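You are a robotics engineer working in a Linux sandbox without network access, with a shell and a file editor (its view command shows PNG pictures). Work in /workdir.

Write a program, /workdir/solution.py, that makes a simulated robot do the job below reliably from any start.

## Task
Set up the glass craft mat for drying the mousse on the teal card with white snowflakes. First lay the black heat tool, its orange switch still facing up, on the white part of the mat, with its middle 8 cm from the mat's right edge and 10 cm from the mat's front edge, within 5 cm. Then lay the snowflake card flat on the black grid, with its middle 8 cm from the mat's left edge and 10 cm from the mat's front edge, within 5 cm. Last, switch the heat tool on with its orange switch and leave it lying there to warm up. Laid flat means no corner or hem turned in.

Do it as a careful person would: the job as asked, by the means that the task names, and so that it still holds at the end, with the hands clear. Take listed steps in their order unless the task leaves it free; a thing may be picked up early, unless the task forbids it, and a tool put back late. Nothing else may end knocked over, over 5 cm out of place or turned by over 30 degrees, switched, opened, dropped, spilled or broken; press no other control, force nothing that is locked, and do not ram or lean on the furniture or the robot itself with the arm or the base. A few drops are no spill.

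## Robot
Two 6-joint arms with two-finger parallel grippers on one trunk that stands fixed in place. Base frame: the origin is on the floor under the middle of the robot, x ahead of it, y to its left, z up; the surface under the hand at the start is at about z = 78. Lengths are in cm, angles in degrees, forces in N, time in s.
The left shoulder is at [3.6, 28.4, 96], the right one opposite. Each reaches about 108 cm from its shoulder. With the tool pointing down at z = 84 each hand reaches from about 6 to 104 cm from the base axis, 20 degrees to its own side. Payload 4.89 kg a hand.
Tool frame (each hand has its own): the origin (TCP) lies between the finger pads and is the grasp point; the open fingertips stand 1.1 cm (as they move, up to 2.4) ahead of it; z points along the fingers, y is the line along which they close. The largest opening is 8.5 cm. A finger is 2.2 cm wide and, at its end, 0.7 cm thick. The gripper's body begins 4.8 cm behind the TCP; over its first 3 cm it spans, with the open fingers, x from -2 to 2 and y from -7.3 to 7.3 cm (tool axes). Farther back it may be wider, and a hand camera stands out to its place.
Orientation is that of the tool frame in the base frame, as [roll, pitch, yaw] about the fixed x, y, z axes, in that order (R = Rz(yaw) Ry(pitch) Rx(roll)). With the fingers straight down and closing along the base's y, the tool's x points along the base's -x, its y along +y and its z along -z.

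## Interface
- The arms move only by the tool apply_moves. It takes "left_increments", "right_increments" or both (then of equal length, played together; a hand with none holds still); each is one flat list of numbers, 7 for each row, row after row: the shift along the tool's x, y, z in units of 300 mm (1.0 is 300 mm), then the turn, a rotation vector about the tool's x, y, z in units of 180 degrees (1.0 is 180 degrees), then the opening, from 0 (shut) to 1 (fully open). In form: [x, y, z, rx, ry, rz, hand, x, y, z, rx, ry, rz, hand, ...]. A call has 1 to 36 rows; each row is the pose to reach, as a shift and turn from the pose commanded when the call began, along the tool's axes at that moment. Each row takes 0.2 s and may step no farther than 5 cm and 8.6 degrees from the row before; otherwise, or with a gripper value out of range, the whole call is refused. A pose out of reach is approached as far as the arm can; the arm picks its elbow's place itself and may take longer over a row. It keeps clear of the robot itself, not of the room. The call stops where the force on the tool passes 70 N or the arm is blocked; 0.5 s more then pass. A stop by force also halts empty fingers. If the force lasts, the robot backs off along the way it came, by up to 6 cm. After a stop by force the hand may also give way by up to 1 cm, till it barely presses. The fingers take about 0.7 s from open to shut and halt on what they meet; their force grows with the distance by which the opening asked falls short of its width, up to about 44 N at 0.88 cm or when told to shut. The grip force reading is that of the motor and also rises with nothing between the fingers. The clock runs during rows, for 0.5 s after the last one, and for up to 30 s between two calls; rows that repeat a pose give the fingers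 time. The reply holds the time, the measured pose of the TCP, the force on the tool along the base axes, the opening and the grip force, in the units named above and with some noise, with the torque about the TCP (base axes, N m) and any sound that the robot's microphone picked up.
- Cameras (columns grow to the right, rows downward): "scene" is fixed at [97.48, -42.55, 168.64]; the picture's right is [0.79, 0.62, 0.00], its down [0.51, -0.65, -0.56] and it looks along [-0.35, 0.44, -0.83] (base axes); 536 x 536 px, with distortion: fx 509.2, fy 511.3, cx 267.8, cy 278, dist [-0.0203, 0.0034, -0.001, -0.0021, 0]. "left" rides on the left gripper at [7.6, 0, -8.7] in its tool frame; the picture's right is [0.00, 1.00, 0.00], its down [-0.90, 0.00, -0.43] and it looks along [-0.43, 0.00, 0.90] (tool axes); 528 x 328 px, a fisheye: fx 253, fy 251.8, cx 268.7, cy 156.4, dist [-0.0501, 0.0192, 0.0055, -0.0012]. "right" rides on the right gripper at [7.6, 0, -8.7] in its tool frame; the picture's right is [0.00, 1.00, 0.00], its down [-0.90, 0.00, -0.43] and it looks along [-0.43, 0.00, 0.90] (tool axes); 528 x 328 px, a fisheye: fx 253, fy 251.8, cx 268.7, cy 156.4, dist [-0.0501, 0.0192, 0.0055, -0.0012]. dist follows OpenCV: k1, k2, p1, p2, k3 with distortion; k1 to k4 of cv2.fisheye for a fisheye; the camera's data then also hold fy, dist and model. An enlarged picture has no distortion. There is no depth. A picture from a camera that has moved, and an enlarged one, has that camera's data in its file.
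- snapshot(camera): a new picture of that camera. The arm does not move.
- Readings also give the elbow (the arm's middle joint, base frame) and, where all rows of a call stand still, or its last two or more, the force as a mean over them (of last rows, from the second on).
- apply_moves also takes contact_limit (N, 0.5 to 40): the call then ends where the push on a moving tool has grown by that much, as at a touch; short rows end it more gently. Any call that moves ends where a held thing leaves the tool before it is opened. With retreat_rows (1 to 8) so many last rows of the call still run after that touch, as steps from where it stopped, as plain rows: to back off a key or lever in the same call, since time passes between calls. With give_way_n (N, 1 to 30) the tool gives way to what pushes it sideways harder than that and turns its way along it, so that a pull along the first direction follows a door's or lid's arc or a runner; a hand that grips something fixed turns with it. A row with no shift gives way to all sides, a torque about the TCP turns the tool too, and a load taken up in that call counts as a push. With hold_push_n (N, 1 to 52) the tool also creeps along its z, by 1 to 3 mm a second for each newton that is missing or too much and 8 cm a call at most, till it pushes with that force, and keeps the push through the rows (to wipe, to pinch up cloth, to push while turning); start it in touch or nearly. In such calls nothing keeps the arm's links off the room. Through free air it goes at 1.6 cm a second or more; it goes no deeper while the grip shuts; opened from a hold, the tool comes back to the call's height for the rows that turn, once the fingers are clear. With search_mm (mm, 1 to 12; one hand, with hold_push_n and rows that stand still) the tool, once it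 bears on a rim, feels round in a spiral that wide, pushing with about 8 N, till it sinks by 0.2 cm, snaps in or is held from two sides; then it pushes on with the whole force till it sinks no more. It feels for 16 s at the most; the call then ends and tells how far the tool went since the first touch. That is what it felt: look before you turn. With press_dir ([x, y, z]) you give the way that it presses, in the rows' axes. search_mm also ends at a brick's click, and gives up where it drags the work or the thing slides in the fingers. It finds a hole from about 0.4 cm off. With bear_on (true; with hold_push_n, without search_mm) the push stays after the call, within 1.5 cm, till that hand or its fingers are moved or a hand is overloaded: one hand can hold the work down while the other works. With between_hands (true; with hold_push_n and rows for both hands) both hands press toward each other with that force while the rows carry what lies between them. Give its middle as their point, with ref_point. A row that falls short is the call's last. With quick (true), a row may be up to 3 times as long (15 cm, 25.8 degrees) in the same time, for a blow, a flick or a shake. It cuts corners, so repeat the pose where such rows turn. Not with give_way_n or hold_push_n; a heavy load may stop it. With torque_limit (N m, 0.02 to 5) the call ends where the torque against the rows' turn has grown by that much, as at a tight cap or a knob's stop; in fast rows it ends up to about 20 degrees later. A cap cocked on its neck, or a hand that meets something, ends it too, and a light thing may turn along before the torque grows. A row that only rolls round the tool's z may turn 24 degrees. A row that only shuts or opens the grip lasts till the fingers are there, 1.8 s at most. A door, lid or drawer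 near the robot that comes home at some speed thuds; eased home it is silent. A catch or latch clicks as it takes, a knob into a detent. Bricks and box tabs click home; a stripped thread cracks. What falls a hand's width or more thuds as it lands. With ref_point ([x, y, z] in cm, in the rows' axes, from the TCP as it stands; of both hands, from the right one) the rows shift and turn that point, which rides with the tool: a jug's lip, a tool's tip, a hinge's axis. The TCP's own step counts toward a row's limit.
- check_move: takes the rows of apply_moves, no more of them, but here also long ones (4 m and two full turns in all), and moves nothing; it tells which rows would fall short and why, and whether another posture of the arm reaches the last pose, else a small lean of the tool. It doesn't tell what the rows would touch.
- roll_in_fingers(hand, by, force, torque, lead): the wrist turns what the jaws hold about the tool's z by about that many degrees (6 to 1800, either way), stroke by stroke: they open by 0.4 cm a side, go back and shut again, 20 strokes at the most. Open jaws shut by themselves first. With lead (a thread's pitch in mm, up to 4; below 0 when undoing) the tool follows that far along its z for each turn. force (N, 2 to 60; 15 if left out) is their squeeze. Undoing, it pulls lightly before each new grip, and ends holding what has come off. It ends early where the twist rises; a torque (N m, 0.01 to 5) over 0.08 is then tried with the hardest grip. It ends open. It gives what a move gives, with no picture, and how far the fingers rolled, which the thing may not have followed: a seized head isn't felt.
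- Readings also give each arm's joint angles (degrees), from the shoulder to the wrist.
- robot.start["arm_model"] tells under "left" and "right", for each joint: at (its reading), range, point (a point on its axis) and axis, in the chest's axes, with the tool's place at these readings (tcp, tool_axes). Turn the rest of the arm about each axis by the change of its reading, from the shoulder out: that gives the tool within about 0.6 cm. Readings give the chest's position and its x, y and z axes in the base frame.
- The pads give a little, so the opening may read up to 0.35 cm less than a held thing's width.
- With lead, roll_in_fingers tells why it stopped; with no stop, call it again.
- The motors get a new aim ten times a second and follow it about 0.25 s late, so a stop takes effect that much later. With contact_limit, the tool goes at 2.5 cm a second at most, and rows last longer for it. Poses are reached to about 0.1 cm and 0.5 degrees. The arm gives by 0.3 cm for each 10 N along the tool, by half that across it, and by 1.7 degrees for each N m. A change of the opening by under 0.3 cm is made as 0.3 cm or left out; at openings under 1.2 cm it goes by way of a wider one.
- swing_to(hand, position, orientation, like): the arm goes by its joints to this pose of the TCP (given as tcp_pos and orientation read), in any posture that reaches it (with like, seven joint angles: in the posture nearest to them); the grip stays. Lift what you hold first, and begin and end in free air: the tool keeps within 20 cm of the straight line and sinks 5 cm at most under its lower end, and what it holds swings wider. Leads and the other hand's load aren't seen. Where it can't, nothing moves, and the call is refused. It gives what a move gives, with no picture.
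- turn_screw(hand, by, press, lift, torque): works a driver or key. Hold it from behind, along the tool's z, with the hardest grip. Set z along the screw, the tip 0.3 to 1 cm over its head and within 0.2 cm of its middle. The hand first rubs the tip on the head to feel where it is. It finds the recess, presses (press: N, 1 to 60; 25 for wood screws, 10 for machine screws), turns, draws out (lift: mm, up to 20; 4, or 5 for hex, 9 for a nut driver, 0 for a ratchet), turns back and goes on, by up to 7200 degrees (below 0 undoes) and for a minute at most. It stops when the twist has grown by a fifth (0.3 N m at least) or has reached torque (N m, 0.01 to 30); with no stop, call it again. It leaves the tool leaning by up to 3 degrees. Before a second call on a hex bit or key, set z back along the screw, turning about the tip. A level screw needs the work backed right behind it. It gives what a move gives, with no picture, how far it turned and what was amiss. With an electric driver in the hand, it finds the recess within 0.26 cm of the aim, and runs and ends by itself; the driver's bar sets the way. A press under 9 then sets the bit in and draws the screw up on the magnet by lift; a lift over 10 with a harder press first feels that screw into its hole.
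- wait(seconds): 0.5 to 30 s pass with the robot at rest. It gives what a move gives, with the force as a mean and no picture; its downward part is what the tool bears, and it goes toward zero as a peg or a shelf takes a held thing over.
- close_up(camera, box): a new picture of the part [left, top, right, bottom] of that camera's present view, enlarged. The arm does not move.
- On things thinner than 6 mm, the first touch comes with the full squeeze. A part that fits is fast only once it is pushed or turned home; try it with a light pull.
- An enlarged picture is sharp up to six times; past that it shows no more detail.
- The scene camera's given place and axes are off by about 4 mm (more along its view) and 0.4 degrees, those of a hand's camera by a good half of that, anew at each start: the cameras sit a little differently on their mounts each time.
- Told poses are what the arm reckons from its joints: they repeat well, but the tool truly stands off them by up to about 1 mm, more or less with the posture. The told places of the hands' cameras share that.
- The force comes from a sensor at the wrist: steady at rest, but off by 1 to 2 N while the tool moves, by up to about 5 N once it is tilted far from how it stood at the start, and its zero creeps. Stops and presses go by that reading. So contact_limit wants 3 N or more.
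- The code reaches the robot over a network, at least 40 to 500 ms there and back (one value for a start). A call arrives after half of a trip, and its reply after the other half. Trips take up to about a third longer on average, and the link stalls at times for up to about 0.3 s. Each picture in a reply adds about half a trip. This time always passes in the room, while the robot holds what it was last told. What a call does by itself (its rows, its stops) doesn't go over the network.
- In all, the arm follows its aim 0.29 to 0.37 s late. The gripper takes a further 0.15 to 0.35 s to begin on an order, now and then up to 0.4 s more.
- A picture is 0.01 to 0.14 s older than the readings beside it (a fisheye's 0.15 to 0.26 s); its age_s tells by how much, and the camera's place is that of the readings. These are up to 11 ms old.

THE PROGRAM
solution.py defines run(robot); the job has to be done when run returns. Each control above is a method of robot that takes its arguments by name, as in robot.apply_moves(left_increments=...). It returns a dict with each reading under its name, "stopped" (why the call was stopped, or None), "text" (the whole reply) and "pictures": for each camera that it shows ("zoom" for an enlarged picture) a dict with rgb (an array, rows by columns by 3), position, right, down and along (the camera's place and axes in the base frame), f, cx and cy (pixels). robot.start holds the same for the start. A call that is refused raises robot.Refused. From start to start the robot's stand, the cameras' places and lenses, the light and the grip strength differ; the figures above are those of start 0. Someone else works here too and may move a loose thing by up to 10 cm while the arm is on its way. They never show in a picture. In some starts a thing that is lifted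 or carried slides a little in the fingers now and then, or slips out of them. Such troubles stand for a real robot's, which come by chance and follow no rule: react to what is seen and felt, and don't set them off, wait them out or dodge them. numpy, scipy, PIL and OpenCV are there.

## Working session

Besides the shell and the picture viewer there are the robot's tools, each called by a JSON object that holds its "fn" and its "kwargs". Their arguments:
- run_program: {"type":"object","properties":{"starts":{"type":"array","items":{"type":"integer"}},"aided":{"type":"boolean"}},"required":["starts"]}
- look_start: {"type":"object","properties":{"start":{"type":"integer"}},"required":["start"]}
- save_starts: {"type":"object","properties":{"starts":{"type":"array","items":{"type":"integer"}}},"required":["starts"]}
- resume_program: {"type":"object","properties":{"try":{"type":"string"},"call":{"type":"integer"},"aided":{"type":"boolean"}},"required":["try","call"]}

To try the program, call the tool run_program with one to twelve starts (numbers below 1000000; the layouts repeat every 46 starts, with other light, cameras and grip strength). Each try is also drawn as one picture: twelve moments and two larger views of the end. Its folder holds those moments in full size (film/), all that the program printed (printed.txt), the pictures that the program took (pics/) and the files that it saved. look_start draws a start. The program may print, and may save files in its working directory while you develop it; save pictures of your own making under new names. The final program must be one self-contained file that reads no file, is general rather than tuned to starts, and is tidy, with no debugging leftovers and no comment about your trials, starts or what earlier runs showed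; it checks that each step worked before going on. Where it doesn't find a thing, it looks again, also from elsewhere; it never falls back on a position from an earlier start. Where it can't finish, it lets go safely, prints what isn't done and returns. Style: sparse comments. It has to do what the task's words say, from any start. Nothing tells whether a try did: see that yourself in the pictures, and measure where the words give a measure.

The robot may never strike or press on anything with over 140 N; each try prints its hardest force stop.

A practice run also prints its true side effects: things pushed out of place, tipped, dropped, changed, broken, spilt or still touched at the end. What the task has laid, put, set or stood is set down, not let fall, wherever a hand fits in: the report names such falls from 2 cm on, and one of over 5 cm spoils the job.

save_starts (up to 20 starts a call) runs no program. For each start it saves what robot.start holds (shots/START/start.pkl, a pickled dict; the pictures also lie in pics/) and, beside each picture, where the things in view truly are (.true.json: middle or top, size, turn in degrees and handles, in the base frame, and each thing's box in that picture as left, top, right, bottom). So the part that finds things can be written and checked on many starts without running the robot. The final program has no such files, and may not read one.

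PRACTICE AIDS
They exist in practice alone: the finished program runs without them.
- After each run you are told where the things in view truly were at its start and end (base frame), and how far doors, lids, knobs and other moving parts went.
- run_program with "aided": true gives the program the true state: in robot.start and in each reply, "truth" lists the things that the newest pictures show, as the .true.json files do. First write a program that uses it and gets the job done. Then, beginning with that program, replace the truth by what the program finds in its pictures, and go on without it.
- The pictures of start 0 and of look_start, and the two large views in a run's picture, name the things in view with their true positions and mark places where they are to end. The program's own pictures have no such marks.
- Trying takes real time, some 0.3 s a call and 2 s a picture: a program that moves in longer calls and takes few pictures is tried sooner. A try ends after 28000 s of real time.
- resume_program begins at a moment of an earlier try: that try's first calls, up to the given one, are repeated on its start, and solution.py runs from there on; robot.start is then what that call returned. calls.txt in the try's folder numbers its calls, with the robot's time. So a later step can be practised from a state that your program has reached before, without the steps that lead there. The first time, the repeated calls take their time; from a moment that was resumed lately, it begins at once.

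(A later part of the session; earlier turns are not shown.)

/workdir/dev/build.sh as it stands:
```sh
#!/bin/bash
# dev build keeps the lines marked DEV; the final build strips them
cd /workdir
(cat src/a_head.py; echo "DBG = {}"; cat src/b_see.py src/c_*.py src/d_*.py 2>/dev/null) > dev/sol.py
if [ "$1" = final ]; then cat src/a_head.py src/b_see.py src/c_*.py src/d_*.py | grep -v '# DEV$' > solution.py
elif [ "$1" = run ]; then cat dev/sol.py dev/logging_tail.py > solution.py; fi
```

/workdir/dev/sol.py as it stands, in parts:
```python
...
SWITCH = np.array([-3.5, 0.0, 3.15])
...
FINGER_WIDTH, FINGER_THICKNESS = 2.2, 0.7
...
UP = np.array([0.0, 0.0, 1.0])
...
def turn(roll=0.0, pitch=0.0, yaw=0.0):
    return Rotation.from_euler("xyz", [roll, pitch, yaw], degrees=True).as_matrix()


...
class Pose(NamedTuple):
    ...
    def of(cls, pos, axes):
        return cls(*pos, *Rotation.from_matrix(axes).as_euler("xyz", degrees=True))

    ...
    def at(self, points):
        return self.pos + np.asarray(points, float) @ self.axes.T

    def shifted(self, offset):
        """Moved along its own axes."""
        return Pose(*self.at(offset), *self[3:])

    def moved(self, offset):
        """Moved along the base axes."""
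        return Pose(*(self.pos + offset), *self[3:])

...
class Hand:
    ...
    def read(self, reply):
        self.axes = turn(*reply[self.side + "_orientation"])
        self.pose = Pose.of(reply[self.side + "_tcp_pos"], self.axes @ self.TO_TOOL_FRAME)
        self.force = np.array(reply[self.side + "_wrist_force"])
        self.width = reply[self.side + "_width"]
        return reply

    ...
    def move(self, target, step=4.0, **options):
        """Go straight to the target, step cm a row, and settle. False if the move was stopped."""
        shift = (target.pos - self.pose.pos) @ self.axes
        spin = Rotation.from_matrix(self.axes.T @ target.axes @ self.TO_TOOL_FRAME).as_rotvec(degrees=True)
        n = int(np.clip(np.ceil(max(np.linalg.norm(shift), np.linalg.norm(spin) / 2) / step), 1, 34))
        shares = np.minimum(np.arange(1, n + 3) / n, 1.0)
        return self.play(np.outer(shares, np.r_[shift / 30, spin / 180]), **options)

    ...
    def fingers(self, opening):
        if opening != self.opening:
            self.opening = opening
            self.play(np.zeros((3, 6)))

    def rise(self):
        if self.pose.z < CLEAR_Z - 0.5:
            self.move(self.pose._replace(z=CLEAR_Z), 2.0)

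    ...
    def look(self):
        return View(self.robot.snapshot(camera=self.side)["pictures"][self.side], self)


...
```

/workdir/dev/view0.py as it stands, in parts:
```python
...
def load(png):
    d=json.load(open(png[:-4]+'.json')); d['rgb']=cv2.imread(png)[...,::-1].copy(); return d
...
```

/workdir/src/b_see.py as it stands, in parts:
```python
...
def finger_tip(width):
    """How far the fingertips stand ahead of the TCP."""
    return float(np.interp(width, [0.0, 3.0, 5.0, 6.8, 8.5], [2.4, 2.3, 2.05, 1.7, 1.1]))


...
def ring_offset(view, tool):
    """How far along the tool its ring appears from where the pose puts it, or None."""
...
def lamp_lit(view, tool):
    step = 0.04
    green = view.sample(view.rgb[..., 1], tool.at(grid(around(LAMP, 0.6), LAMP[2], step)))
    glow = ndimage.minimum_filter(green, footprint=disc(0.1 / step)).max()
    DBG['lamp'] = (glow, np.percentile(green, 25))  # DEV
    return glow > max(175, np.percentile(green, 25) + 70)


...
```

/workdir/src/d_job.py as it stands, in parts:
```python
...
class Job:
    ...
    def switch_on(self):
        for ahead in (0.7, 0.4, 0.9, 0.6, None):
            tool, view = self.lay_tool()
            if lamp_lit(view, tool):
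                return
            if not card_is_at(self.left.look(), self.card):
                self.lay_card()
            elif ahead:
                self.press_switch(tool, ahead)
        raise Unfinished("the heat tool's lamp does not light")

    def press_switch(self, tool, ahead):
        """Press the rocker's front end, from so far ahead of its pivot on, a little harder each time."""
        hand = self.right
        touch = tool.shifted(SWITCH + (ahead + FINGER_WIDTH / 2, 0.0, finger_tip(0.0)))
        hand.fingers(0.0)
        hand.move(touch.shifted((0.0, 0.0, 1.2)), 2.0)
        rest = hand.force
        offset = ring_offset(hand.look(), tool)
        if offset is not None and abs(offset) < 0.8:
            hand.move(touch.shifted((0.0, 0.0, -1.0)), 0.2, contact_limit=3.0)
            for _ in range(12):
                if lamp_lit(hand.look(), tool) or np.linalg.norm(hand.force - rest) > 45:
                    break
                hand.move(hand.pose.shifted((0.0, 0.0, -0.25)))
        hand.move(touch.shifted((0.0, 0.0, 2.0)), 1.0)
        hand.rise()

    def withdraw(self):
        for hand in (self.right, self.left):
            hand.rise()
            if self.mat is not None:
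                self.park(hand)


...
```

```bash
cd /workdir && cut -c1-230 runs/012_start0/log.txt; cat runs/012_start0/printed.txt
```

```text
   # find_mat [83.5, -2.0, 78.7, 0.0, 0.0, -1.0] 0.81 
1 L 6 [70.12, 20.28, 108.61] [-180.0, 9.9, 179.0] F [-0.5, 0.0, 0.1] w 8.51 0.1    t 2.7
2 R 8 [69.41, -23.78, 108.64] [-179.9, 9.8, 178.9] F [-0.6, -0.6, 0.2] w 8.51 0.0    t 5.2
3 snap left
4 snap right
   # find_mat [83.5, -2.0, 78.7, 0.0, 0.0, -1.0] 0.74 
   # find_jars [[94.95, -26.96, 81.3], [88.55, -18.36, 81.3]] [[[95.0, -27.0], 0.87], [[88.6, -18.4], 0.57], [[69.4, -13.8], 0.42], [[75.4, -33.6], 0.35], [[88.4, -4.0], 0.34]] 
5 R 3 [69.39, -23.77, 108.66] [-179.9, 9.8, 178.9] F [-0.6, -0.3, 0.3] w 6.84 0.1    t 8.4
6 snap right
   # find_tool [74.18, -8.66, 81.3, -0.04, 0.0, 45.35] [0.15, 0.09, [0.15, 0.06, 0.05]] {'centre': [74.4, -8.6, 81.3], 'yaw': 45.0, 'tilt': 0}
7 R 8 [72.1, -10.73, 90.73] [-179.9, 0.2, -134.6] F [-0.4, -0.2, 0.6] w 6.84 0.1    t 11.7
8 snap right
   # find_tool [74.25, -8.63, 81.3, -0.23, 0.0, 45.09] [0.17, 0.12, [0.17, 0.04, -0.02]] {'centre': [74.4, -8.6, 81.3], 'yaw': 45.0, 'tilt': 0}
9 R 4 [72.1, -10.72, 87.72] [-179.9, 0.2, -134.6] F [0.1, -0.2, 0.1] w 6.84 0.1    t 14.2
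10 R 16 [72.09, -10.79, 81.19] [-179.9, -0.1, -135.0] F [-0.2, 0.0, 0.8] w 6.84 0.1 {'contact_limit': 6.0}   t 18.2
11 snap right
   # ring_offset 0.04 None {'centre': [74.4, -8.6, 81.3], 'yaw': 45.0, 'tilt': 0}
12 R 3 [72.1, -10.8, 81.21] [-179.9, -0.1, -135.0] F [0.3, 0.1, 0.6] w 5.11 37.7    t 20.6
13 snap right
   # ring_offset 0.04 None {'centre': [74.4, -8.6, 81.3], 'yaw': 45.0, 'tilt': 0}
14 R 5 [72.07, -10.84, 83.97] [-179.9, -0.3, -135.0] F [-0.6, 0.0, -3.2] w 5.11 37.3    t 22.8
15 snap right
   # ring_offset 0.04 None {'centre': [74.4, -8.6, 84.1], 'yaw': 45.0, 'tilt': 0}
16 R 10 [70.18, -15.02, 84.02] [180.0, -0.1, -153.7] F [0.4, 0.0, -2.1] w 5.17 37.9    t 26.0
17 snap right
   # ring_offset 0.18 None {'centre': [73.1, -13.6, 83.9], 'yaw': 26.0, 'tilt': 3}
18 R 10 [68.48, -19.07, 84.02] [-179.8, -0.2, -172.2] F [0.4, 0.2, -3.2] w 5.17 37.7    t 29.1
19 snap right
   # ring_offset 0.16 None {'centre': [71.7, -18.7, 83.9], 'yaw': 8.0, 'tilt': 3}
20 R 10 [67.04, -23.3, 83.97] [179.9, 0.0, 168.7] F [0.5, 0.3, -2.7] w 5.17 37.1    t 32.4
21 snap right
   # ring_offset 0.18 None {'centre': [70.2, -23.9, 83.8], 'yaw': -11.0, 'tilt': 3}
22 R 7 [72.19, -23.29, 83.96] [179.9, -0.1, 168.7] F [-0.3, 0.0, -2.3] w 5.17 37.6    t 34.9
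23 snap right
   # ring_offset 0.2 None {'centre': [75.3, -23.9, 83.9], 'yaw': -11.0, 'tilt': 3}
24 R 9 [72.2, -23.22, 81.46] [180.0, 0.7, 168.6] F [-1.3, -0.8, 4.6] w 5.17 37.5 {'contact_limit': 7.0}   t 37.9
25 R 3 [72.16, -23.22, 81.46] [180.0, 0.7, 168.6] F [-0.3, -0.1, 0.8] w 6.8 0.0    t 40.8
26 R 7 [72.15, -23.2, 85.26] [-180.0, -0.1, 168.6] F [0.0, 0.3, 0.0] w 6.8 0.0    t 43.1
27 R 5 [72.17, -23.2, 90.69] [-180.0, 0.0, 168.6] F [0.1, -0.3, 0.1] w 6.8 0.0    t 45.0
28 snap right
   # find_tool [75.04, -23.99, 81.3, 0.59, 0.0, -12.24] [0.16, 0.12, [0.16, 0.02, 0.01]] {'centre': [75.2, -23.9, 81.3], 'yaw': -11.0, 'tilt': 2}
29 R 7 [69.43, -23.8, 108.65] [-179.9, 9.7, 179.4] F [-0.1, -0.6, 0.4] w 6.8 0.0    t 48.1
30 L 3 [70.1, 20.28, 108.62] [-180.0, 9.9, 179.0] F [-0.4, -0.4, 0.0] w 6.84 0.0    t 50.0
31 snap left
   # find_card [82.15, 3.56, 78.7, 0.0, 0.0, -48.75] [[82.0, 4.0, [15.1, 11.6], 1.13, 0.83]] {'centre': [81.6, 3.7, 78.7]}
32 L 9 [81.73, 4.09, 93.87] [-179.9, 12.1, 129.5] F [-0.4, 0.1, 0.6] w 6.84 0.1    t 53.1
33 snap left
   # find_card [81.96, 3.29, 78.7, 0.0, 0.0, -48.95] [[82.0, 3.0, [14.7, 11.3], 1.09, 0.91]] {'centre': [81.6, 3.7, 78.7]}
   # bare_spot [83.44, 1.59, 78.7] None 
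34 L 6 [84.0, 1.09, 82.65] [179.6, 12.0, 128.9] F [0.2, 0.0, 0.5] w 6.84 0.1    t 55.5
35 snap left
   # card_is_at True [2818.0, 1.0, 0.0] {'centre': [81.6, 3.7, 78.7]}
36 L 15 [83.91, 1.01, 80.63] [-179.9, 12.0, 129.0] F [-0.1, -0.4, 1.2] w 6.84 0.2 {'contact_limit': 3.0} STOP stopped in row 11 (left hand): the force on the tool changed by as much as was a  t 58.7
37 L 6 [82.49, 4.77, 80.62] [180.0, 12.1, 129.0] F [0.4, -1.1, 4.2] w 6.84 0.9 {'hold_push_n': 4.5}   t 60.8
38 snap left
   # card_is_at True [2649.0, 0.99, 0.0] {'centre': [80.2, 7.4, 78.7]}
39 L 26 [78.87, 20.07, 80.59] [-180.0, 12.0, 176.8] F [-0.1, -1.1, 4.3] w 6.84 0.8 {'hold_push_n': 4.5}   t 67.2
40 snap left
   # card_is_at True [2638.0, 0.99, 0.0] {'centre': [75.3, 20.1, 78.7]}
41 L 8 [78.87, 20.06, 90.49] [-179.9, 11.9, 176.9] F [-0.5, 0.0, -0.6] w 6.84 0.1    t 70.0
42 L 4 [75.23, 20.28, 93.84] [180.0, 12.1, 162.9] F [-0.1, -0.2, -0.4] w 6.84 0.0    t 71.6
43 snap left
   # find_card [75.81, 20.06, 78.7, 0.0, 0.0, -1.15] [[76.0, 20.0, [14.7, 11.3], 1.09, 0.9]] {'centre': [75.3, 20.1, 78.7]}
44 L 6 [70.18, 20.21, 108.7] [179.9, 9.7, 178.6] F [-0.6, -0.4, -0.6] w 6.84 0.1    t 74.1
45 snap right
   # find_tool [75.04, -24.09, 81.3, 0.37, 0.0, -12.26] [0.17, 0.11, [0.17, 0.06, 0.06]] {'centre': [75.2, -23.9, 81.3], 'yaw': -11.0, 'tilt': 2}
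46 R 7 [72.12, -23.42, 90.67] [-179.9, 0.0, 167.8] F [0.0, -0.2, 0.4] w 6.8 0.0    t 77.3
47 snap right
   # find_tool [75.08, -23.97, 81.3, 0.81, 0.0, -12.02] [0.16, 0.12, [0.16, 0.02, 0.02]] {'centre': [75.2, -23.9, 81.3], 'yaw': -11.0, 'tilt': 2}
   # lamp_lit False [58.91, 34.56] 
48 snap left
   # card_is_at True [2961.0, 0.98, 0.0] {'centre': [75.3, 20.1, 78.7]}
49 R 3 [72.11, -23.42, 90.68] [-179.9, 0.0, 167.8] F [0.2, -0.3, 0.4] w 0.0 35.3    t 80.9
50 R 4 [73.39, -23.74, 88.12] [179.1, 0.2, 167.8] F [-0.2, -0.2, 0.2] w 0.0 35.5    t 82.6
51 snap right
   # ring_offset 0.0 None {'centre': [75.2, -23.9, 81.3], 'yaw': -11.0, 'tilt': 2}
52 R 14 [73.39, -23.7, 86.79] [179.1, 0.1, 167.8] F [0.2, 0.1, 1.6] w 0.0 35.2 {'contact_limit': 3.0} STOP stopped in row 9 (right hand): the force on the tool changed by as much as was a  t 85.5
53 snap right
   # lamp_lit False [48.55, 25.56] 
54 R 3 [73.4, -23.67, 86.78] [179.1, 0.2, 167.8] F [-0.7, 0.1, 5.0] w 0.0 33.8    t 87.2
55 snap right
   # lamp_lit False [55.25, 29.56] 
56 R 3 [73.42, -23.66, 86.73] [179.1, 0.1, 167.8] F [-1.7, 0.3, 10.9] w 0.0 33.7    t 89.0
57 snap right
   # lamp_lit False [49.77, 28.88] 
58 R 3 [73.43, -23.62, 86.72] [179.0, 0.1, 167.8] F [-2.7, 0.6, 15.2] w 0.0 34.5    t 90.8
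59 snap right
   # lamp_lit False [51.43, 29.58] 
60 R 3 [73.49, -23.6, 86.55] [179.1, 0.2, 167.8] F [0.0, -0.1, 0.8] w 0.0 33.9  STOP stopped in row 3 (right hand): the force on the tool passed its limit at 70 N (t click t 92.3
61 snap right
   # lamp_lit True [253.82, 44.61] 
62 R 5 [73.41, -23.72, 88.9] [179.1, 0.2, 167.8] F [-0.2, 0.4, -0.4] w 0.0 35.2    t 94.5
63 R 3 [73.42, -23.69, 90.67] [179.1, 0.2, 167.8] F [0.0, 0.3, 0.1] w 0.0 35.8    t 95.9
64 R 3 [73.42, -23.69, 90.66] [179.1, 0.2, 167.8] F [0.1, -0.1, -0.1] w 6.84 0.0    t 98.2
65 snap right
   # find_tool [74.87, -23.87, 81.3, 1.05, 0.0, -11.62] [0.16, 0.12, [0.15, 0.03, 0.02]] {'centre': [75.0, -23.9, 81.3], 'yaw': -11.0, 'tilt': 2}
66 R 3 [71.98, -23.33, 90.7] [-179.9, -0.1, 168.7] F [0.3, 0.2, 0.3] w 6.84 0.0    t 100.4
67 snap right
   # find_tool [74.84, -23.9, 81.3, 0.92, 0.0, -11.98] [0.15, 0.12, [0.15, 0.02, 0.01]] {'centre': [75.0, -23.9, 81.3], 'yaw': -11.0, 'tilt': 2}
   # lamp_lit True [251.76, 42.37] 
68 R 7 [69.37, -23.75, 108.67] [-179.9, 9.8, 178.9] F [0.0, -0.7, -0.3] w 6.84 0.0    t 103.5
```

View /workdir/runs/012_start0/film.png

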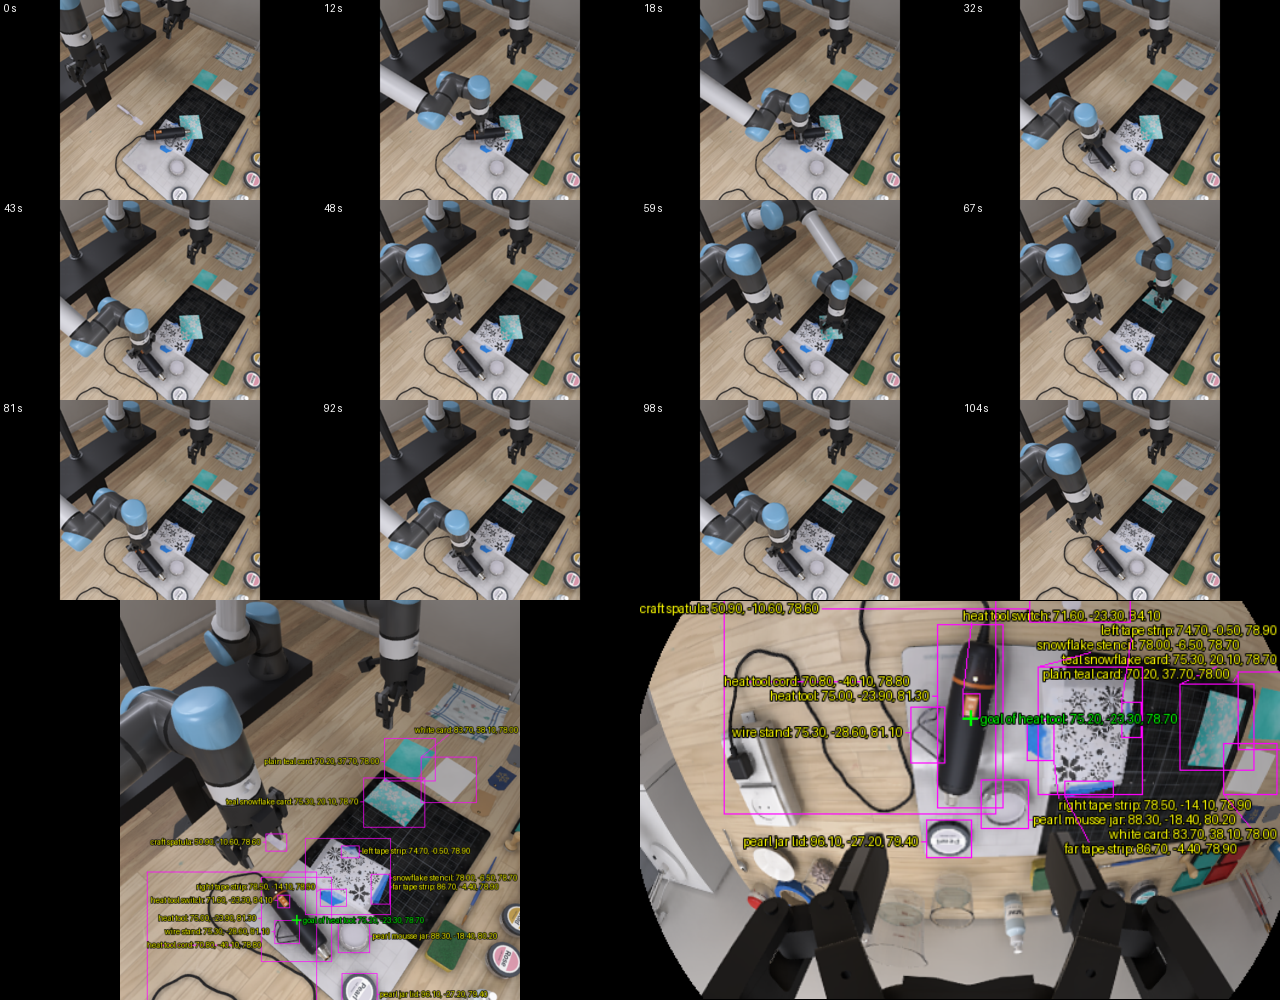

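```bash
cd /workdir && python - <<'EOF'
import cv2,numpy as np,glob
fs=['runs/012_start0/pics/%03d_right.png'%i for i in (51,53,59,61)]
print(sorted(glob.glob('runs/012_start0/pics/*png'))[-12:])
ims=[cv2.resize(cv2.imread(f)[90:260,190:350],None,fx=2.5,fy=2.5,interpolation=cv2.INTER_CUBIC) for f in fs]
cv2.imwrite('dev/a.png',np.hstack(ims))
EOF
grep -n "86\.\|87\." runs/007_start0/log.txt | cut -c1-200 | tail -24; python - <<'EOF'
import json
for t in json.load(open('/workdir/shots/0/pics/000_scene.true.json'))['things']:
    if 'switch' in t['name']: print(t)
EOF
```

```text
['runs/012_start0/pics/054_left.png', 'runs/012_start0/pics/057_right.png', 'runs/012_start0/pics/059_right.png', 'runs/012_start0/pics/060_left.png', 'runs/012_start0/pics/064_right.png', 'runs/012_start0/pics/066_right.png', 'runs/012_start0/pics/069_right.png', 'runs/012_start0/pics/071_right.png', 'runs/012_start0/pics/073_right.png', 'runs/012_start0/pics/076_right.png', 'runs/012_start0/pics/081_right.png', 'runs/012_start0/pics/083_right.png']
8:    {'name': 'heat tool switch', 'centre': [71.9, -11.1, 86.8], 'axis': [-0.71, 0.71, -0.01], 'now': 0.0}
11:    {'name': 'heat tool switch', 'centre': [68.7, -10.3, 86.8], 'axis': [0.09, 1.0, 0.0], 'now': 0.0}
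14:    {'name': 'heat tool switch', 'centre': [69.2, -23.4, 86.8], 'axis': [0.09, 1.0, -0.01], 'now': 0.0}
17:    {'name': 'heat tool switch', 'centre': [72.2, -23.5, 86.8], 'axis': [0.09, 1.0, -0.01], 'now': 0.0}
24:right [ 73.59 -23.82  87.6 ] -> [73.57, -23.78, 87.61] [179.9, 0.1, -94.9] F [0.0, -0.2, 0.4] w 0.0 35.6  29.7 {}
25:right [ 73.59 -23.82  85.5 ] -> [73.61, -23.81, 86.79] [179.9, 0.1, -94.9] F [0.2, 0.1, 1.2] w 0.0 35.2 stopped in row 7 (right hand): the force on the tool changed by as muc 31.8 {}
28:right [ 73.61 -23.81  86.67] -> [73.61, -23.79, 86.78] [179.9, 0.2, -94.9] F [0.3, 0.4, 2.9] w 0.0 35.0  33.6 {}
37:left_joint angles: [10.1, 6.7, 0.0, 79.8, 86.4, 90.0, 10.0]
39:right_tcp_pos: [73.61, -23.79, 86.78]
52:right [ 73.61 -23.81  86.55] -> [73.62, -23.77, 86.77] [180.0, 0.2, -94.9] F [-0.4, 0.4, 5.3] w 0.0 35.2  35.3 {}
54:right [ 73.61 -23.81  86.43] -> [73.63, -23.71, 86.75] [180.0, 0.2, -94.9] F [-1.0, 0.8, 7.3] w 0.0 35.4  37.1 {}
56:right [ 73.61 -23.81  86.31] -> [73.65, -23.75, 86.64] [180.0, 0.3, -94.9] F [0.5, -0.1, 6.6] w 0.0 35.2  38.9 {}
58:right [ 73.61 -23.81  86.19] -> [73.64, -23.76, 86.43] [179.9, 0.2, -94.9] F [-0.5, -0.1, 6.7] w 0.0 35.8  40.6 {}
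60:right [ 73.61 -23.81  86.07] -> [73.66, -23.75, 86.41] [180.0, 0.2, -94.9] F [-0.7, -0.2, 9.0] w 0.0 35.3  42.5 {}
62:right [ 73.61 -23.81  85.95] -> [73.68, -23.79, 86.39] [-179.9, 0.2, -94.9] F [1.6, 0.3, 10.2] w 0.0 35.3  44.2 {}
64:right [ 73.61 -23.81  85.83] -> [73.68, -23.79, 86.37] [-179.8, 0.2, -94.9] F [1.5, 0.4, 10.5] w 0.0 35.5  46.0 {}
66:right [ 73.61 -23.81  85.71] -> [73.71, -23.81, 86.32] [-179.8, 0.3, -94.9] F [0.5, 0.9, 14.2] w 0.0 35.5  47.8 {}
{'name': 'heat tool switch', 'centre': [71.9, -11.1, 84.1], 'handles': [[71.9, -11.1, 84.5]], 'moves': 'turns', 'axis': [-0.71, 0.71, 0.0], 'pivot': [71.9, -11.1, 84.0], 'now': -0.0, 'shut_open': [0.0, 14.0], 'box': [257, 349, 273, 358]}[ WARN:0@0.009] global loadsave.cpp:275 findDecoder imread_('runs/012_start0/pics/051_right.png'): can't open/read file: check file path/integrity
Traceback (most recent call last):
  File "<stdin>", line 4, in <module>
TypeError: 'NoneType' object is not subscriptable
```

View /workdir/dev/a.png

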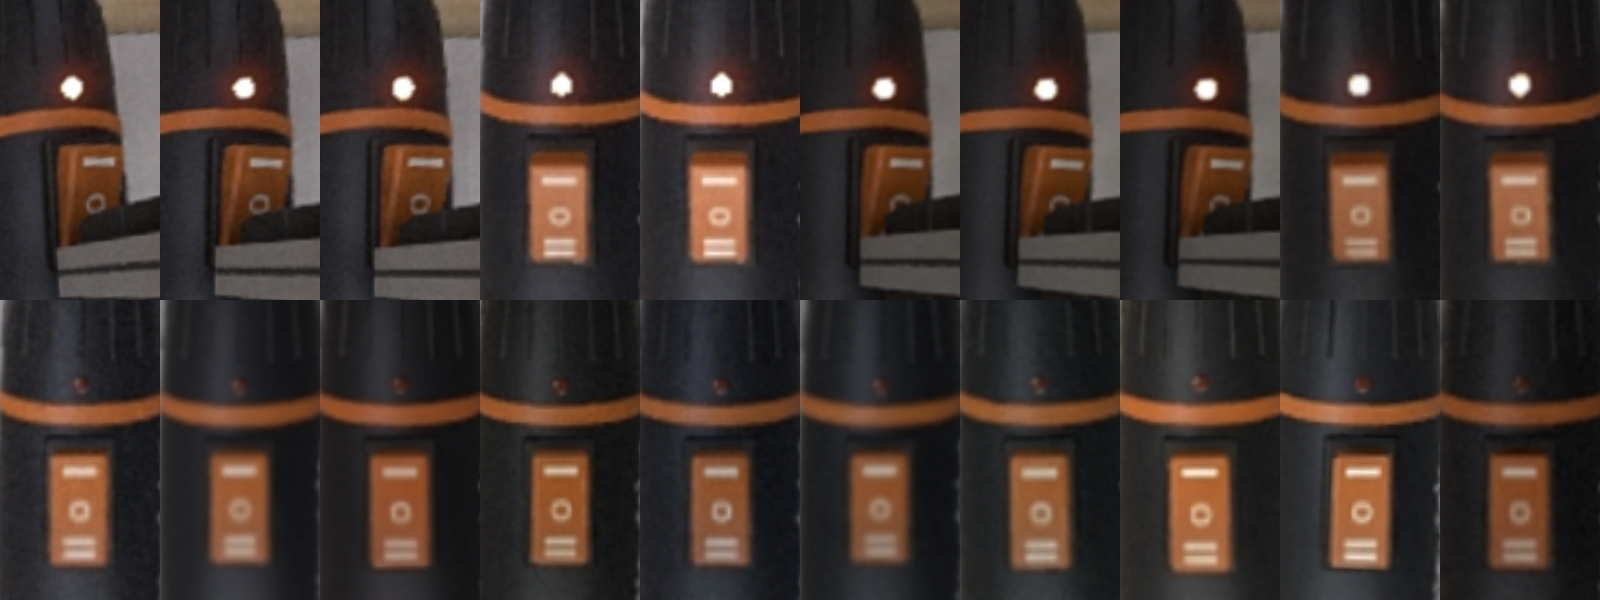

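```bash
cd /workdir && python - <<'EOF'
import cv2,numpy as np,glob
fs=['runs/012_start0/pics/%03d_right.png'%i for i in (64,66,73,76)]
ims=[cv2.resize(cv2.imread(f)[70:240,190:350],None,fx=2.3,fy=2.3,interpolation=cv2.INTER_CUBIC) for f in fs]
cv2.imwrite('dev/a.png',np.hstack(ims))
EOF
sed -n 55,80p runs/012_start0/calls.txt | cut -c1-150
```

```text
55 87.4 s snapshot
56 89.0 s apply_moves
57 89.2 s snapshot
58 90.8 s apply_moves
59 91.0 s snapshot
60 92.3 s apply_moves
61 92.5 s snapshot
62 94.5 s apply_moves
63 95.9 s apply_moves
64 98.2 s apply_moves
65 98.4 s snapshot
66 100.4 s apply_moves
67 100.6 s snapshot
68 103.5 s apply_moves
```

View /workdir/dev/a.png

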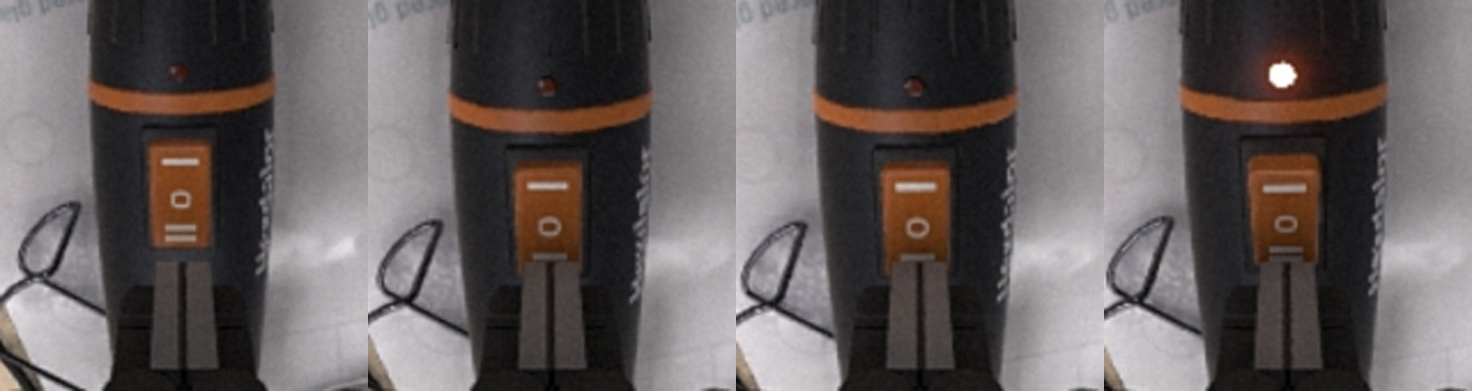

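```bash
cd /workdir && python - <<'EOF'
s=open('src/d_job.py').read()
a=s.index("    def press_switch"); b=s.index("    def withdraw")
s=s[:a]+'''    def press_switch(self, tool, lever):
        """Press the rocker's front end with a slanted fingertip, a little harder each time, till the lamp lights."""
        hand, up = self.right, tool.axes @ UP
        touch = Pose.of(tool.at(SWITCH + (lever, 0.0, 0.0)), tool.axes @ turn(pitch=18.0))
        touch = touch.shifted((-FINGER_WIDTH / 2, 0.0, finger_tip(0.0)))
        hand.fingers(0.0)
        hand.move(touch.moved(1.2 * up), 2.0)
        rest = hand.force
        offset = ring_offset(hand.look(), tool)
        if offset is not None and abs(offset) < 0.8:
            hand.move(touch.moved(-1.0 * up), 0.15, contact_limit=3.0)
            for _ in range(16):
                if (not hand.move(hand.pose.moved(-0.15 * up)) or lamp_lit(hand.look(), tool)
                        or np.linalg.norm(hand.force - rest) > 45):
                    break
        hand.move(touch.moved(2.0 * up), 1.0)
        hand.rise()

'''+s[b:]
s=s.replace("for ahead in (0.7, 0.4, 0.9, 0.6, None):","for lever in (1.3, 1.0, 1.6, 1.2, None):").replace("""elif ahead:
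                self.press_switch(tool, ahead)""","""elif lever:
                self.press_switch(tool, lever)""")
open('src/d_job.py','w').write(s)
EOF
dev/build.sh run
```

```text
(no output)
```

{"fn": "run_program", "kwargs": {"starts": [0,1,2], "aided": true}}

```text
start 0: the program ran to its end; ended at 107 s after 69 calls; force stops 0; side effects: harm booked: mousse smeared (snow card, law craft: 0.0 to 0.0152); picture: runs/013_start0/film.png
truly, at the start (base frame, cm): heat tool middle [74.4, -8.6, 81.3], turned 45.0 degrees; white mixing field top [75.2, -26.3, 78.7], turned -90.0 degrees; teal snowflake card middle [81.6, 3.7, 78.7], its own corners [[72.9, 5.4, 78.7], [82.1, -5.1, 78.8], [90.2, 1.9, 78.7], [81.0, 12.5, 78.7]], 100% lying open; black grid top [75.5, 20.7, 78.7], turned -90.0 degrees; heat tool switch middle [71.9, -11.1, 84.1], turned to -0.0 degrees (shut 0.0, open 14.0); craft spatula middle [50.9, -10.6, 78.6], turned 0.0 degrees; plain teal card middle [70.2, 37.7, 78.0], its own corners [[64.4, 44.4, 78.0], [65.2, 30.4, 78.0], [76.0, 31.1, 78.0], [75.1, 45.0, 78.0]], 100% lying open
truly, at the end (base frame, cm): heat tool middle [75.3, -24.1, 81.3], turned -11.0 degrees; white mixing field top [75.2, -26.3, 78.7], turned -90.0 degrees; teal snowflake card middle [75.3, 20.0, 78.7], its own corners [[68.2, 14.8, 78.7], [82.2, 14.5, 78.7], [82.4, 25.3, 78.7], [68.4, 25.6, 78.7]], 100% lying open; black grid top [75.5, 20.7, 78.7], turned -90.0 degrees; heat tool switch middle [71.9, -23.6, 84.1], turned to 14.0 degrees (shut 0.0, open 14.0); wire stand middle [75.5, -28.8, 81.1], turned to 0.0 degrees (shut 0.0, open 65.0); right tape strip middle [78.5, -14.1, 78.9], turned -90.0 degrees; heat tool cord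 middle [70.9, -40.1, 78.8]; pearl mousse jar middle [88.3, -18.4, 80.2], turned -15.0 degrees; plain teal card middle [70.2, 37.7, 78.0], its own corners [[64.4, 44.4, 78.0], [65.2, 30.4, 78.0], [76.0, 31.1, 78.0], [75.1, 45.0, 78.0]], 100% lying open; snowflake stencil middle [78.0, -6.5, 78.7], turned -84.0 degrees; left tape strip middle [74.7, -0.5, 78.9], turned -90.0 degrees; white card middle [83.7, 38.1, 78.0], its own corners [[79.0, 45.6, 78.0], [77.6, 31.6, 78.0], [88.4, 30.6, 78.0], [89.7, 44.6, 78.0]], 100% lying open; far tape strip middle [86.7, -4.4, 78.9], turned -90.0 degrees; craft spatula middle [50.9, -10.6, 78.6], turned 0.0 degrees; pearl jar lid middle [96.1, -27.2, 79.4], turned -90.0 degrees
truly, parts that move: heat tool switch turns from 0 (shut) to 14 (open) degrees: -0 at the start, -0 to 14 on the way, 14 at the end; wire stand turns from 0 (shut) to 65 (open) degrees: 0 at the start, 0 to 0 on the way, 0 at the end

start 1: the program ran to its end; ended at 98 s after 65 calls; force stops 0; side effects: none; picture: runs/013_start1/film.png
truly, at the start (base frame, cm): heat tool middle [70.1, -8.4, 81.3], turned 49.0 degrees; white mixing field top [72.1, -26.1, 78.7], turned -86.0 degrees; teal snowflake card middle [76.3, 4.3, 78.7], its own corners [[67.5, 5.5, 78.7], [77.5, -4.4, 78.8], [85.1, 3.2, 78.7], [75.1, 13.1, 78.7]], 100% lying open; black grid top [69.1, 20.9, 78.7], turned -86.0 degrees; heat tool switch middle [67.8, -11.1, 84.1], turned to -0.0 degrees (shut 0.0, open 14.0); craft spatula middle [46.8, -12.1, 78.6], turned 4.0 degrees; left tape strip middle [69.7, -0.3, 78.9], turned -86.0 degrees; wire stand middle [74.3, -10.5, 81.3], turned to 0.0 degrees (shut 0.0, open 65.0); plain teal card middle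 [62.5, 37.5, 78.0], its own corners [[56.2, 43.7, 78.0], [58.1, 29.8, 78.0], [68.8, 31.2, 78.0], [66.9, 45.1, 78.0]], 100% lying open; right tape strip middle [74.5, -13.6, 78.9], turned -86.0 degrees
truly, at the end (base frame, cm): heat tool middle [72.1, -23.6, 81.3], turned -6.0 degrees; white mixing field top [72.1, -26.1, 78.7], turned -86.0 degrees; teal snowflake card middle [69.7, 20.4, 78.7], its own corners [[62.7, 14.9, 78.7], [76.7, 15.0, 78.7], [76.6, 25.8, 78.7], [62.6, 25.7, 78.7]], 100% lying open; black grid top [69.1, 20.9, 78.7], turned -86.0 degrees; heat tool switch middle [68.6, -23.4, 84.1], turned to 14.0 degrees (shut 0.0, open 14.0); wire stand middle [72.8, -28.3, 81.1], turned to 0.0 degrees (shut 0.0, open 65.0); right tape strip middle [74.5, -13.6, 78.9], turned -86.0 degrees; heat tool cord middle [68.8, -40.2, 78.8]; pearl mousse jar middle [84.7, -17.2, 80.2], turned -11.0 degrees; plain teal card middle [62.5, 37.5, 78.0], its own corners [[56.2, 43.7, 78.0], [58.1, 29.8, 78.0], [68.8, 31.2, 78.0], [66.9, 45.1, 78.0]], 100% lying open; snowflake stencil middle [73.5, -6.1, 78.7], turned -80.0 degrees; left tape strip middle [69.7, -0.3, 78.9], turned -86.0 degrees; white card middle [75.9, 38.8, 78.0], its own corners [[70.7, 46.0, 78.0], [70.4, 32.0, 78.0], [81.2, 31.7, 78.0], [81.5, 45.7, 78.0]], 100% lying open; far tape strip middle [82.0, -3.4, 78.9], turned -86.0 degrees; pearl jar lid middle [93.1, -25.4, 79.4], turned -86.0 degrees; craft spatula middle [46.8, -12.1, 78.6], turned 4.0 degrees
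truly, parts that move: heat tool switch turns from 0 (shut) to 14 (open) degrees: -0 at the start, -0 to 14 on the way, 14 at the end; wire stand turns from 0 (shut) to 65 (open) degrees: 0 at the start, 0 to 0 on the way, 0 at the end

start 2: the program ran to its end; ended at 91 s after 63 calls; force stops 0; side effects: none; picture: runs/013_start2/film.png
truly, at the start (base frame, cm): heat tool middle [77.8, -8.3, 81.3], turned 50.0 degrees; white mixing field top [80.0, -25.9, 78.7], turned -86.0 degrees; teal snowflake card middle [84.0, 4.5, 78.7], its own corners [[75.2, 5.5, 78.7], [85.2, -4.2, 78.8], [92.7, 3.5, 78.7], [82.7, 13.3, 78.7]], 100% lying open; black grid top [76.6, 20.9, 78.7], turned -86.0 degrees; heat tool switch middle [75.6, -11.0, 84.1], turned to -0.0 degrees (shut 0.0, open 14.0); craft spatula middle [54.6, -12.2, 78.6], turned 4.0 degrees; wire stand middle [82.0, -10.4, 81.3], turned to 0.0 degrees (shut 0.0, open 65.0); plain teal card middle [69.9, 37.5, 78.0], its own corners [[63.5, 43.7, 78.0], [65.5, 29.8, 78.0], [76.2, 31.3, 78.0], [74.2, 45.2, 78.0]], 100% lying open; right tape strip middle [82.4, -13.4, 78.9], turned -86.0 degrees; left tape strip middle [77.4, -0.2, 78.9], turned -86.0 degrees; snowflake stencil middle [81.2, -5.9, 78.7], turned -79.0 degrees
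truly, at the end (base frame, cm): heat tool middle [79.9, -23.7, 81.3], turned -5.0 degrees; white mixing field top [80.0, -25.9, 78.7], turned -86.0 degrees; teal snowflake card middle [76.7, 20.4, 78.7], its own corners [[70.1, 14.5, 78.7], [84.1, 15.6, 78.7], [83.2, 26.3, 78.7], [69.3, 25.3, 78.7]], 100% lying open; black grid top [76.6, 20.9, 78.7], turned -86.0 degrees; heat tool switch middle [76.4, -23.5, 84.1], turned to 14.0 degrees (shut 0.0, open 14.0); wire stand middle [80.6, -28.3, 81.1], turned to 0.0 degrees (shut 0.0, open 65.0); right tape strip middle [82.4, -13.4, 78.9], turned -86.0 degrees; heat tool cord middle [76.8, -40.2, 78.8]; pearl mousse jar middle [92.5, -17.0, 80.2], turned -11.0 degrees; plain teal card middle [69.9, 37.5, 78.0], its own corners [[63.5, 43.7, 78.0], [65.5, 29.8, 78.0], [76.2, 31.3, 78.0], [74.2, 45.2, 78.0]], 100% lying open; snowflake stencil middle [81.2, -5.9, 78.7], turned -79.0 degrees; left tape strip middle [77.4, -0.2, 78.9], turned -86.0 degrees; white card middle [83.3, 39.0, 78.0], its own corners [[78.0, 46.1, 78.0], [77.8, 32.1, 78.0], [88.6, 31.9, 78.0], [88.8, 45.9, 78.0]], 100% lying open; far tape strip middle [89.7, -3.2, 78.9], turned -86.0 degrees; craft spatula middle [54.6, -12.2, 78.6], turned 4.0 degrees; pearl jar lid middle [101.0, -25.1, 79.4], turned -86.0 degrees
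truly, parts that move: heat tool switch turns from 0 (shut) to 14 (open) degrees: -0 at the start, -0 to 14 on the way, 14 at the end; wire stand turns from 0 (shut) to 65 (open) degrees: 0 at the start, 0 to 0 on the way, 0 at the end
```

```bash
cd /workdir && sed -n '/^29 /,$p' runs/013_start0/log.txt | cut -c1-190 | grep -v "snap\|lamp_lit"; echo; grep -h "bare_spot\|hold_push\|L .*contact_limit" runs/012_start0/log.txt runs/013_start[12]/log.txt | cut -c1-130; sed -n 11,30p runs/013_start0/log.txt | cut -c1-150| grep -v snap; ls runs/013_start0/pics/*left.png runs/012_start0/pics/*left.png | xargs -n1 basename | tr '\n' ' '
```

```text
29 R 7 [69.29, -23.8, 108.65] [179.8, 10.3, 179.0] F [-0.1, -0.9, 0.0] w 6.8 0.0    t 47.0
30 L 3 [70.08, 20.26, 108.65] [-180.0, 10.0, 179.1] F [-0.8, 0.0, -0.3] w 6.84 0.1    t 48.8
   # find_card [82.17, 3.53, 78.7, 0.0, 0.0, -48.42] [[82.0, 4.0, [15.2, 11.6], 1.12, 0.83]] {'centre': [81.6, 3.7, 78.7]}
32 L 9 [81.71, 4.05, 93.87] [-179.8, 12.2, 129.5] F [-0.1, 0.2, 0.6] w 6.84 0.0    t 51.9
   # find_card [81.95, 3.34, 78.7, 0.0, 0.0, -48.81] [[82.0, 3.0, [14.7, 11.3], 1.08, 0.91]] {'centre': [81.6, 3.7, 78.7]}
   # bare_spot [83.43, 1.64, 78.7] None 
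34 L 6 [83.89, 1.19, 82.57] [-180.0, 11.8, 128.9] F [0.2, -0.2, 0.5] w 6.84 0.1    t 54.3
   # card_is_at True [2832.0, 1.0, 0.0] {'centre': [81.6, 3.7, 78.7]}
36 L 14 [83.95, 1.13, 80.63] [-179.9, 11.8, 129.0] F [0.3, -0.3, 2.0] w 6.84 0.3 {'contact_limit': 3.0} STOP stopped in row 10 (left hand): the force on the tool changed by as much as was a 
37 L 7 [82.56, 4.85, 80.59] [-179.9, 11.9, 129.0] F [0.5, -1.4, 3.9] w 6.84 0.9 {'hold_push_n': 4.5}   t 59.7
   # card_is_at True [2631.0, 1.0, 0.0] {'centre': [80.2, 7.4, 78.7]}
39 L 26 [78.81, 20.11, 80.6] [180.0, 12.0, 177.0] F [-0.4, -1.4, 3.7] w 6.84 0.1 {'hold_push_n': 4.5}   t 66.0
   # card_is_at True [2647.0, 1.0, 0.0] {'centre': [75.4, 20.0, 78.7]}
41 L 8 [78.77, 20.1, 90.44] [179.8, 11.9, 177.0] F [-0.4, -0.3, -0.4] w 6.84 0.1    t 68.8
42 L 4 [75.23, 20.28, 93.95] [180.0, 12.5, 162.8] F [-0.2, 0.0, -0.3] w 6.84 0.0    t 70.5
   # find_card [75.87, 19.96, 78.7, 0.0, 0.0, -1.08] [[76.0, 20.0, [14.8, 11.4], 1.09, 0.9]] {'centre': [75.3, 20.0, 78.7]}
44 L 6 [70.21, 20.29, 108.64] [179.8, 9.8, 178.8] F [-0.1, -0.4, -0.5] w 6.84 0.1    t 73.0
   # find_tool [75.09, -24.26, 81.3, 0.92, 0.0, -12.26] [0.17, 0.11, [0.17, 0.06, 0.05]] {'centre': [75.3, -24.1, 81.3], 'yaw': -11.0, 'tilt': 2}
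46 R 7 [72.15, -23.61, 90.64] [-179.8, 0.0, 167.7] F [0.3, 0.0, 0.7] w 6.8 0.2    t 76.0
   # find_tool [75.14, -24.18, 81.3, 0.85, 0.0, -12.01] [0.16, 0.12, [0.16, 0.05, 0.02]] {'centre': [75.3, -24.1, 81.3], 'yaw': -11.0, 'tilt': 2}
   # card_is_at True [2961.0, 0.98, 0.0] {'centre': [75.3, 20.0, 78.7]}
49 R 3 [72.15, -23.61, 90.65] [-179.8, 0.0, 167.8] F [0.0, 0.2, 0.6] w 0.0 35.8    t 79.3
50 R 7 [72.62, -23.8, 88.31] [179.1, -17.8, 168.0] F [0.2, 1.2, 1.3] w 0.0 35.3    t 81.6
   # ring_offset 0.02 None {'centre': [75.3, -24.1, 81.3], 'yaw': -11.0, 'tilt': 2}
52 R 17 [72.71, -23.69, 87.0] [178.8, -18.1, 168.4] F [-0.2, 1.3, 1.9] w 0.0 33.7 {'contact_limit': 3.0} STOP stopped in row 12 (right hand): the force on the tool changed by as much as was 
53 R 3 [72.71, -23.67, 86.99] [178.8, -18.1, 168.4] F [-1.1, 1.4, 5.3] w 0.0 33.5    t 86.5
55 R 3 [72.72, -23.65, 86.98] [178.8, -18.0, 168.4] F [-1.6, 1.4, 7.5] w 0.0 33.6    t 88.3
57 R 3 [72.73, -23.65, 86.98] [178.8, -18.0, 168.4] F [-2.3, 1.6, 9.6] w 0.0 33.7    t 90.0
59 R 3 [72.75, -23.72, 86.67] [178.8, -17.9, 168.4] F [0.9, 1.1, 7.9] w 0.0 34.4   click t 91.8
61 R 5 [72.64, -23.76, 88.75] [179.2, -18.4, 168.2] F [0.1, 1.7, 0.3] w 0.0 35.7    t 94.0
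62 R 3 [72.67, -23.77, 90.72] [179.2, -18.4, 168.2] F [0.5, 1.1, 0.0] w 0.0 35.6    t 95.5
63 R 3 [72.67, -23.77, 90.71] [179.2, -18.4, 168.2] F [0.4, 1.3, 0.0] w 6.84 0.0    t 97.8
   # find_tool None [0.07, -0.01, [0.07, 0.02, -0.01]] {'centre': [75.3, -24.1, 81.3], 'yaw': -11.0, 'tilt': 2}
65 R 7 [74.01, -9.78, 100.62] [-179.9, 15.2, 179.2] F [-0.1, -1.5, -0.2] w 6.84 0.1    t 100.9
   # find_tool [75.09, -24.32, 81.3, -1.4, 0.0, -11.84] [0.15, 0.11, [0.15, 0.07, 0.05]] {'centre': [75.3, -24.1, 81.3], 'yaw': -11.0, 'tilt': 2}
67 R 7 [72.1, -23.72, 90.66] [179.9, 0.0, 167.9] F [-0.2, 0.2, 0.1] w 6.84 0.1    t 103.9
   # find_tool [75.12, -24.15, 81.3, 0.94, 0.0, -12.1] [0.15, 0.11, [0.15, 0.03, 0.02]] {'centre': [75.3, -24.1, 81.3], 'yaw': -11.0, 'tilt': 2}
69 R 7 [69.4, -23.74, 108.7] [-180.0, 9.7, 179.0] F [-0.2, -0.5, -0.3] w 6.84 0.0    t 107.2

   # bare_spot [83.44, 1.59, 78.7] None 
36 L 15 [83.91, 1.01, 80.63] [-179.9, 12.0, 129.0] F [-0.1, -0.4, 1.2] w 6.84 0.2 {'contact_limit': 3.0} STOP stopped in row 11 (l
37 L 6 [82.49, 4.77, 80.62] [180.0, 12.1, 129.0] F [0.4, -1.1, 4.2] w 6.84 0.9 {'hold_push_n': 4.5}   t 60.8
39 L 26 [78.87, 20.07, 80.59] [-180.0, 12.0, 176.8] F [-0.1, -1.1, 4.3] w 6.84 0.8 {'hold_push_n': 4.5}   t 67.2
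   # bare_spot [77.56, 2.91, 78.7] None 
36 L 15 [77.99, 2.28, 80.66] [-179.9, 11.9, 127.6] F [0.0, -0.1, 2.2] w 6.83 0.4 {'contact_limit': 3.0} STOP stopped in row 11 (le
37 L 6 [76.32, 5.91, 80.62] [-179.9, 12.1, 127.7] F [0.3, -0.8, 4.8] w 6.89 0.9 {'hold_push_n': 4.3}   t 56.2
39 L 27 [72.09, 20.22, 80.64] [-179.8, 12.4, 176.4] F [0.1, -1.5, 4.8] w 6.83 0.5 {'hold_push_n': 4.3}   t 62.6
   # bare_spot [85.25, 2.84, 78.7] None 
36 L 15 [85.71, 2.3, 80.7] [-179.8, 12.0, 130.3] F [-0.9, 0.2, 1.3] w 6.84 0.2 {'contact_limit': 3.0} STOP stopped in row 11 (left
37 L 6 [83.98, 5.9, 80.67] [180.0, 12.1, 130.3] F [-0.4, -0.7, 4.4] w 6.84 1.0 {'hold_push_n': 4.4}   t 53.8
39 L 27 [79.49, 20.23, 80.68] [-180.0, 12.0, 178.8] F [-0.3, -1.0, 4.7] w 6.84 0.8 {'hold_push_n': 4.4}   t 60.0
7 R 8 [72.2, -10.76, 90.67] [-179.8, 0.3, -134.9] F [0.2, -0.2, 0.6] w 6.84 0.1    t 11.5
   # find_tool [74.25, -8.59, 81.3, 0.1, 0.0, 45.4] [0.17, 0.12, [0.17, 0.04, -0.01]] {'centre': [74.4, -8.6, 81.3], 'yaw': 45.0, 'tilt': 0}
9 R 4 [72.12, -10.76, 87.7] [-179.9, -0.2, -134.9] F [-0.2, -0.5, 0.3] w 6.84 0.1    t 13.9
10 R 16 [72.15, -10.71, 81.22] [-179.9, -0.2, -134.4] F [-0.2, 0.0, 0.6] w 6.84 0.1 {'contact_limit': 6.0}   t 18.0
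   # ring_offset 0.0 None {'centre': [74.4, -8.6, 81.3], 'yaw': 45.0, 'tilt': 0}
12 R 3 [72.16, -10.71, 81.24] [-179.9, -0.2, -134.4] F [0.0, -0.1, 0.3] w 5.17 38.0    t 20.3
   # ring_offset 0.0 None {'centre': [74.4, -8.6, 81.3], 'yaw': 45.0, 'tilt': 0}
14 R 5 [72.15, -10.72, 83.99] [-179.9, 0.0, -134.4] F [-0.1, 0.1, -3.2] w 5.17 37.6    t 22.5
   # ring_offset 0.02 None {'centre': [74.4, -8.6, 84.1], 'yaw': 45.0, 'tilt': 0}
16 R 10 [70.18, -14.96, 84.06] [180.0, -0.2, -153.1] F [0.3, 0.4, -2.5] w 5.17 37.5    t 25.7
   # ring_offset -0.02 None {'centre': [73.0, -13.6, 84.1], 'yaw': 26.0, 'tilt': 0}
18 R 10 [68.66, -19.1, 84.03] [179.9, -0.5, -171.9] F [0.3, 0.4, -2.7] w 5.17 37.6    t 28.9
   # ring_offset -0.06 None {'centre': [71.7, -18.7, 84.1], 'yaw': 7.0, 'tilt': 1}
20 R 10 [67.09, -23.16, 84.07] [-180.0, 0.1, 169.2] F [0.3, 0.3, -2.5] w 5.17 37.5    t 32.1
000_left.png 004_left.png 039_left.png 041_left.png 044_left.png 048_left.png 051_left.png 054_left.png 060_left.png 000_left.png 004_left.png 039_left.png 041_left.png 044_left.png 048_left.png 051_left.png 054_left.png 060_left.png 
```

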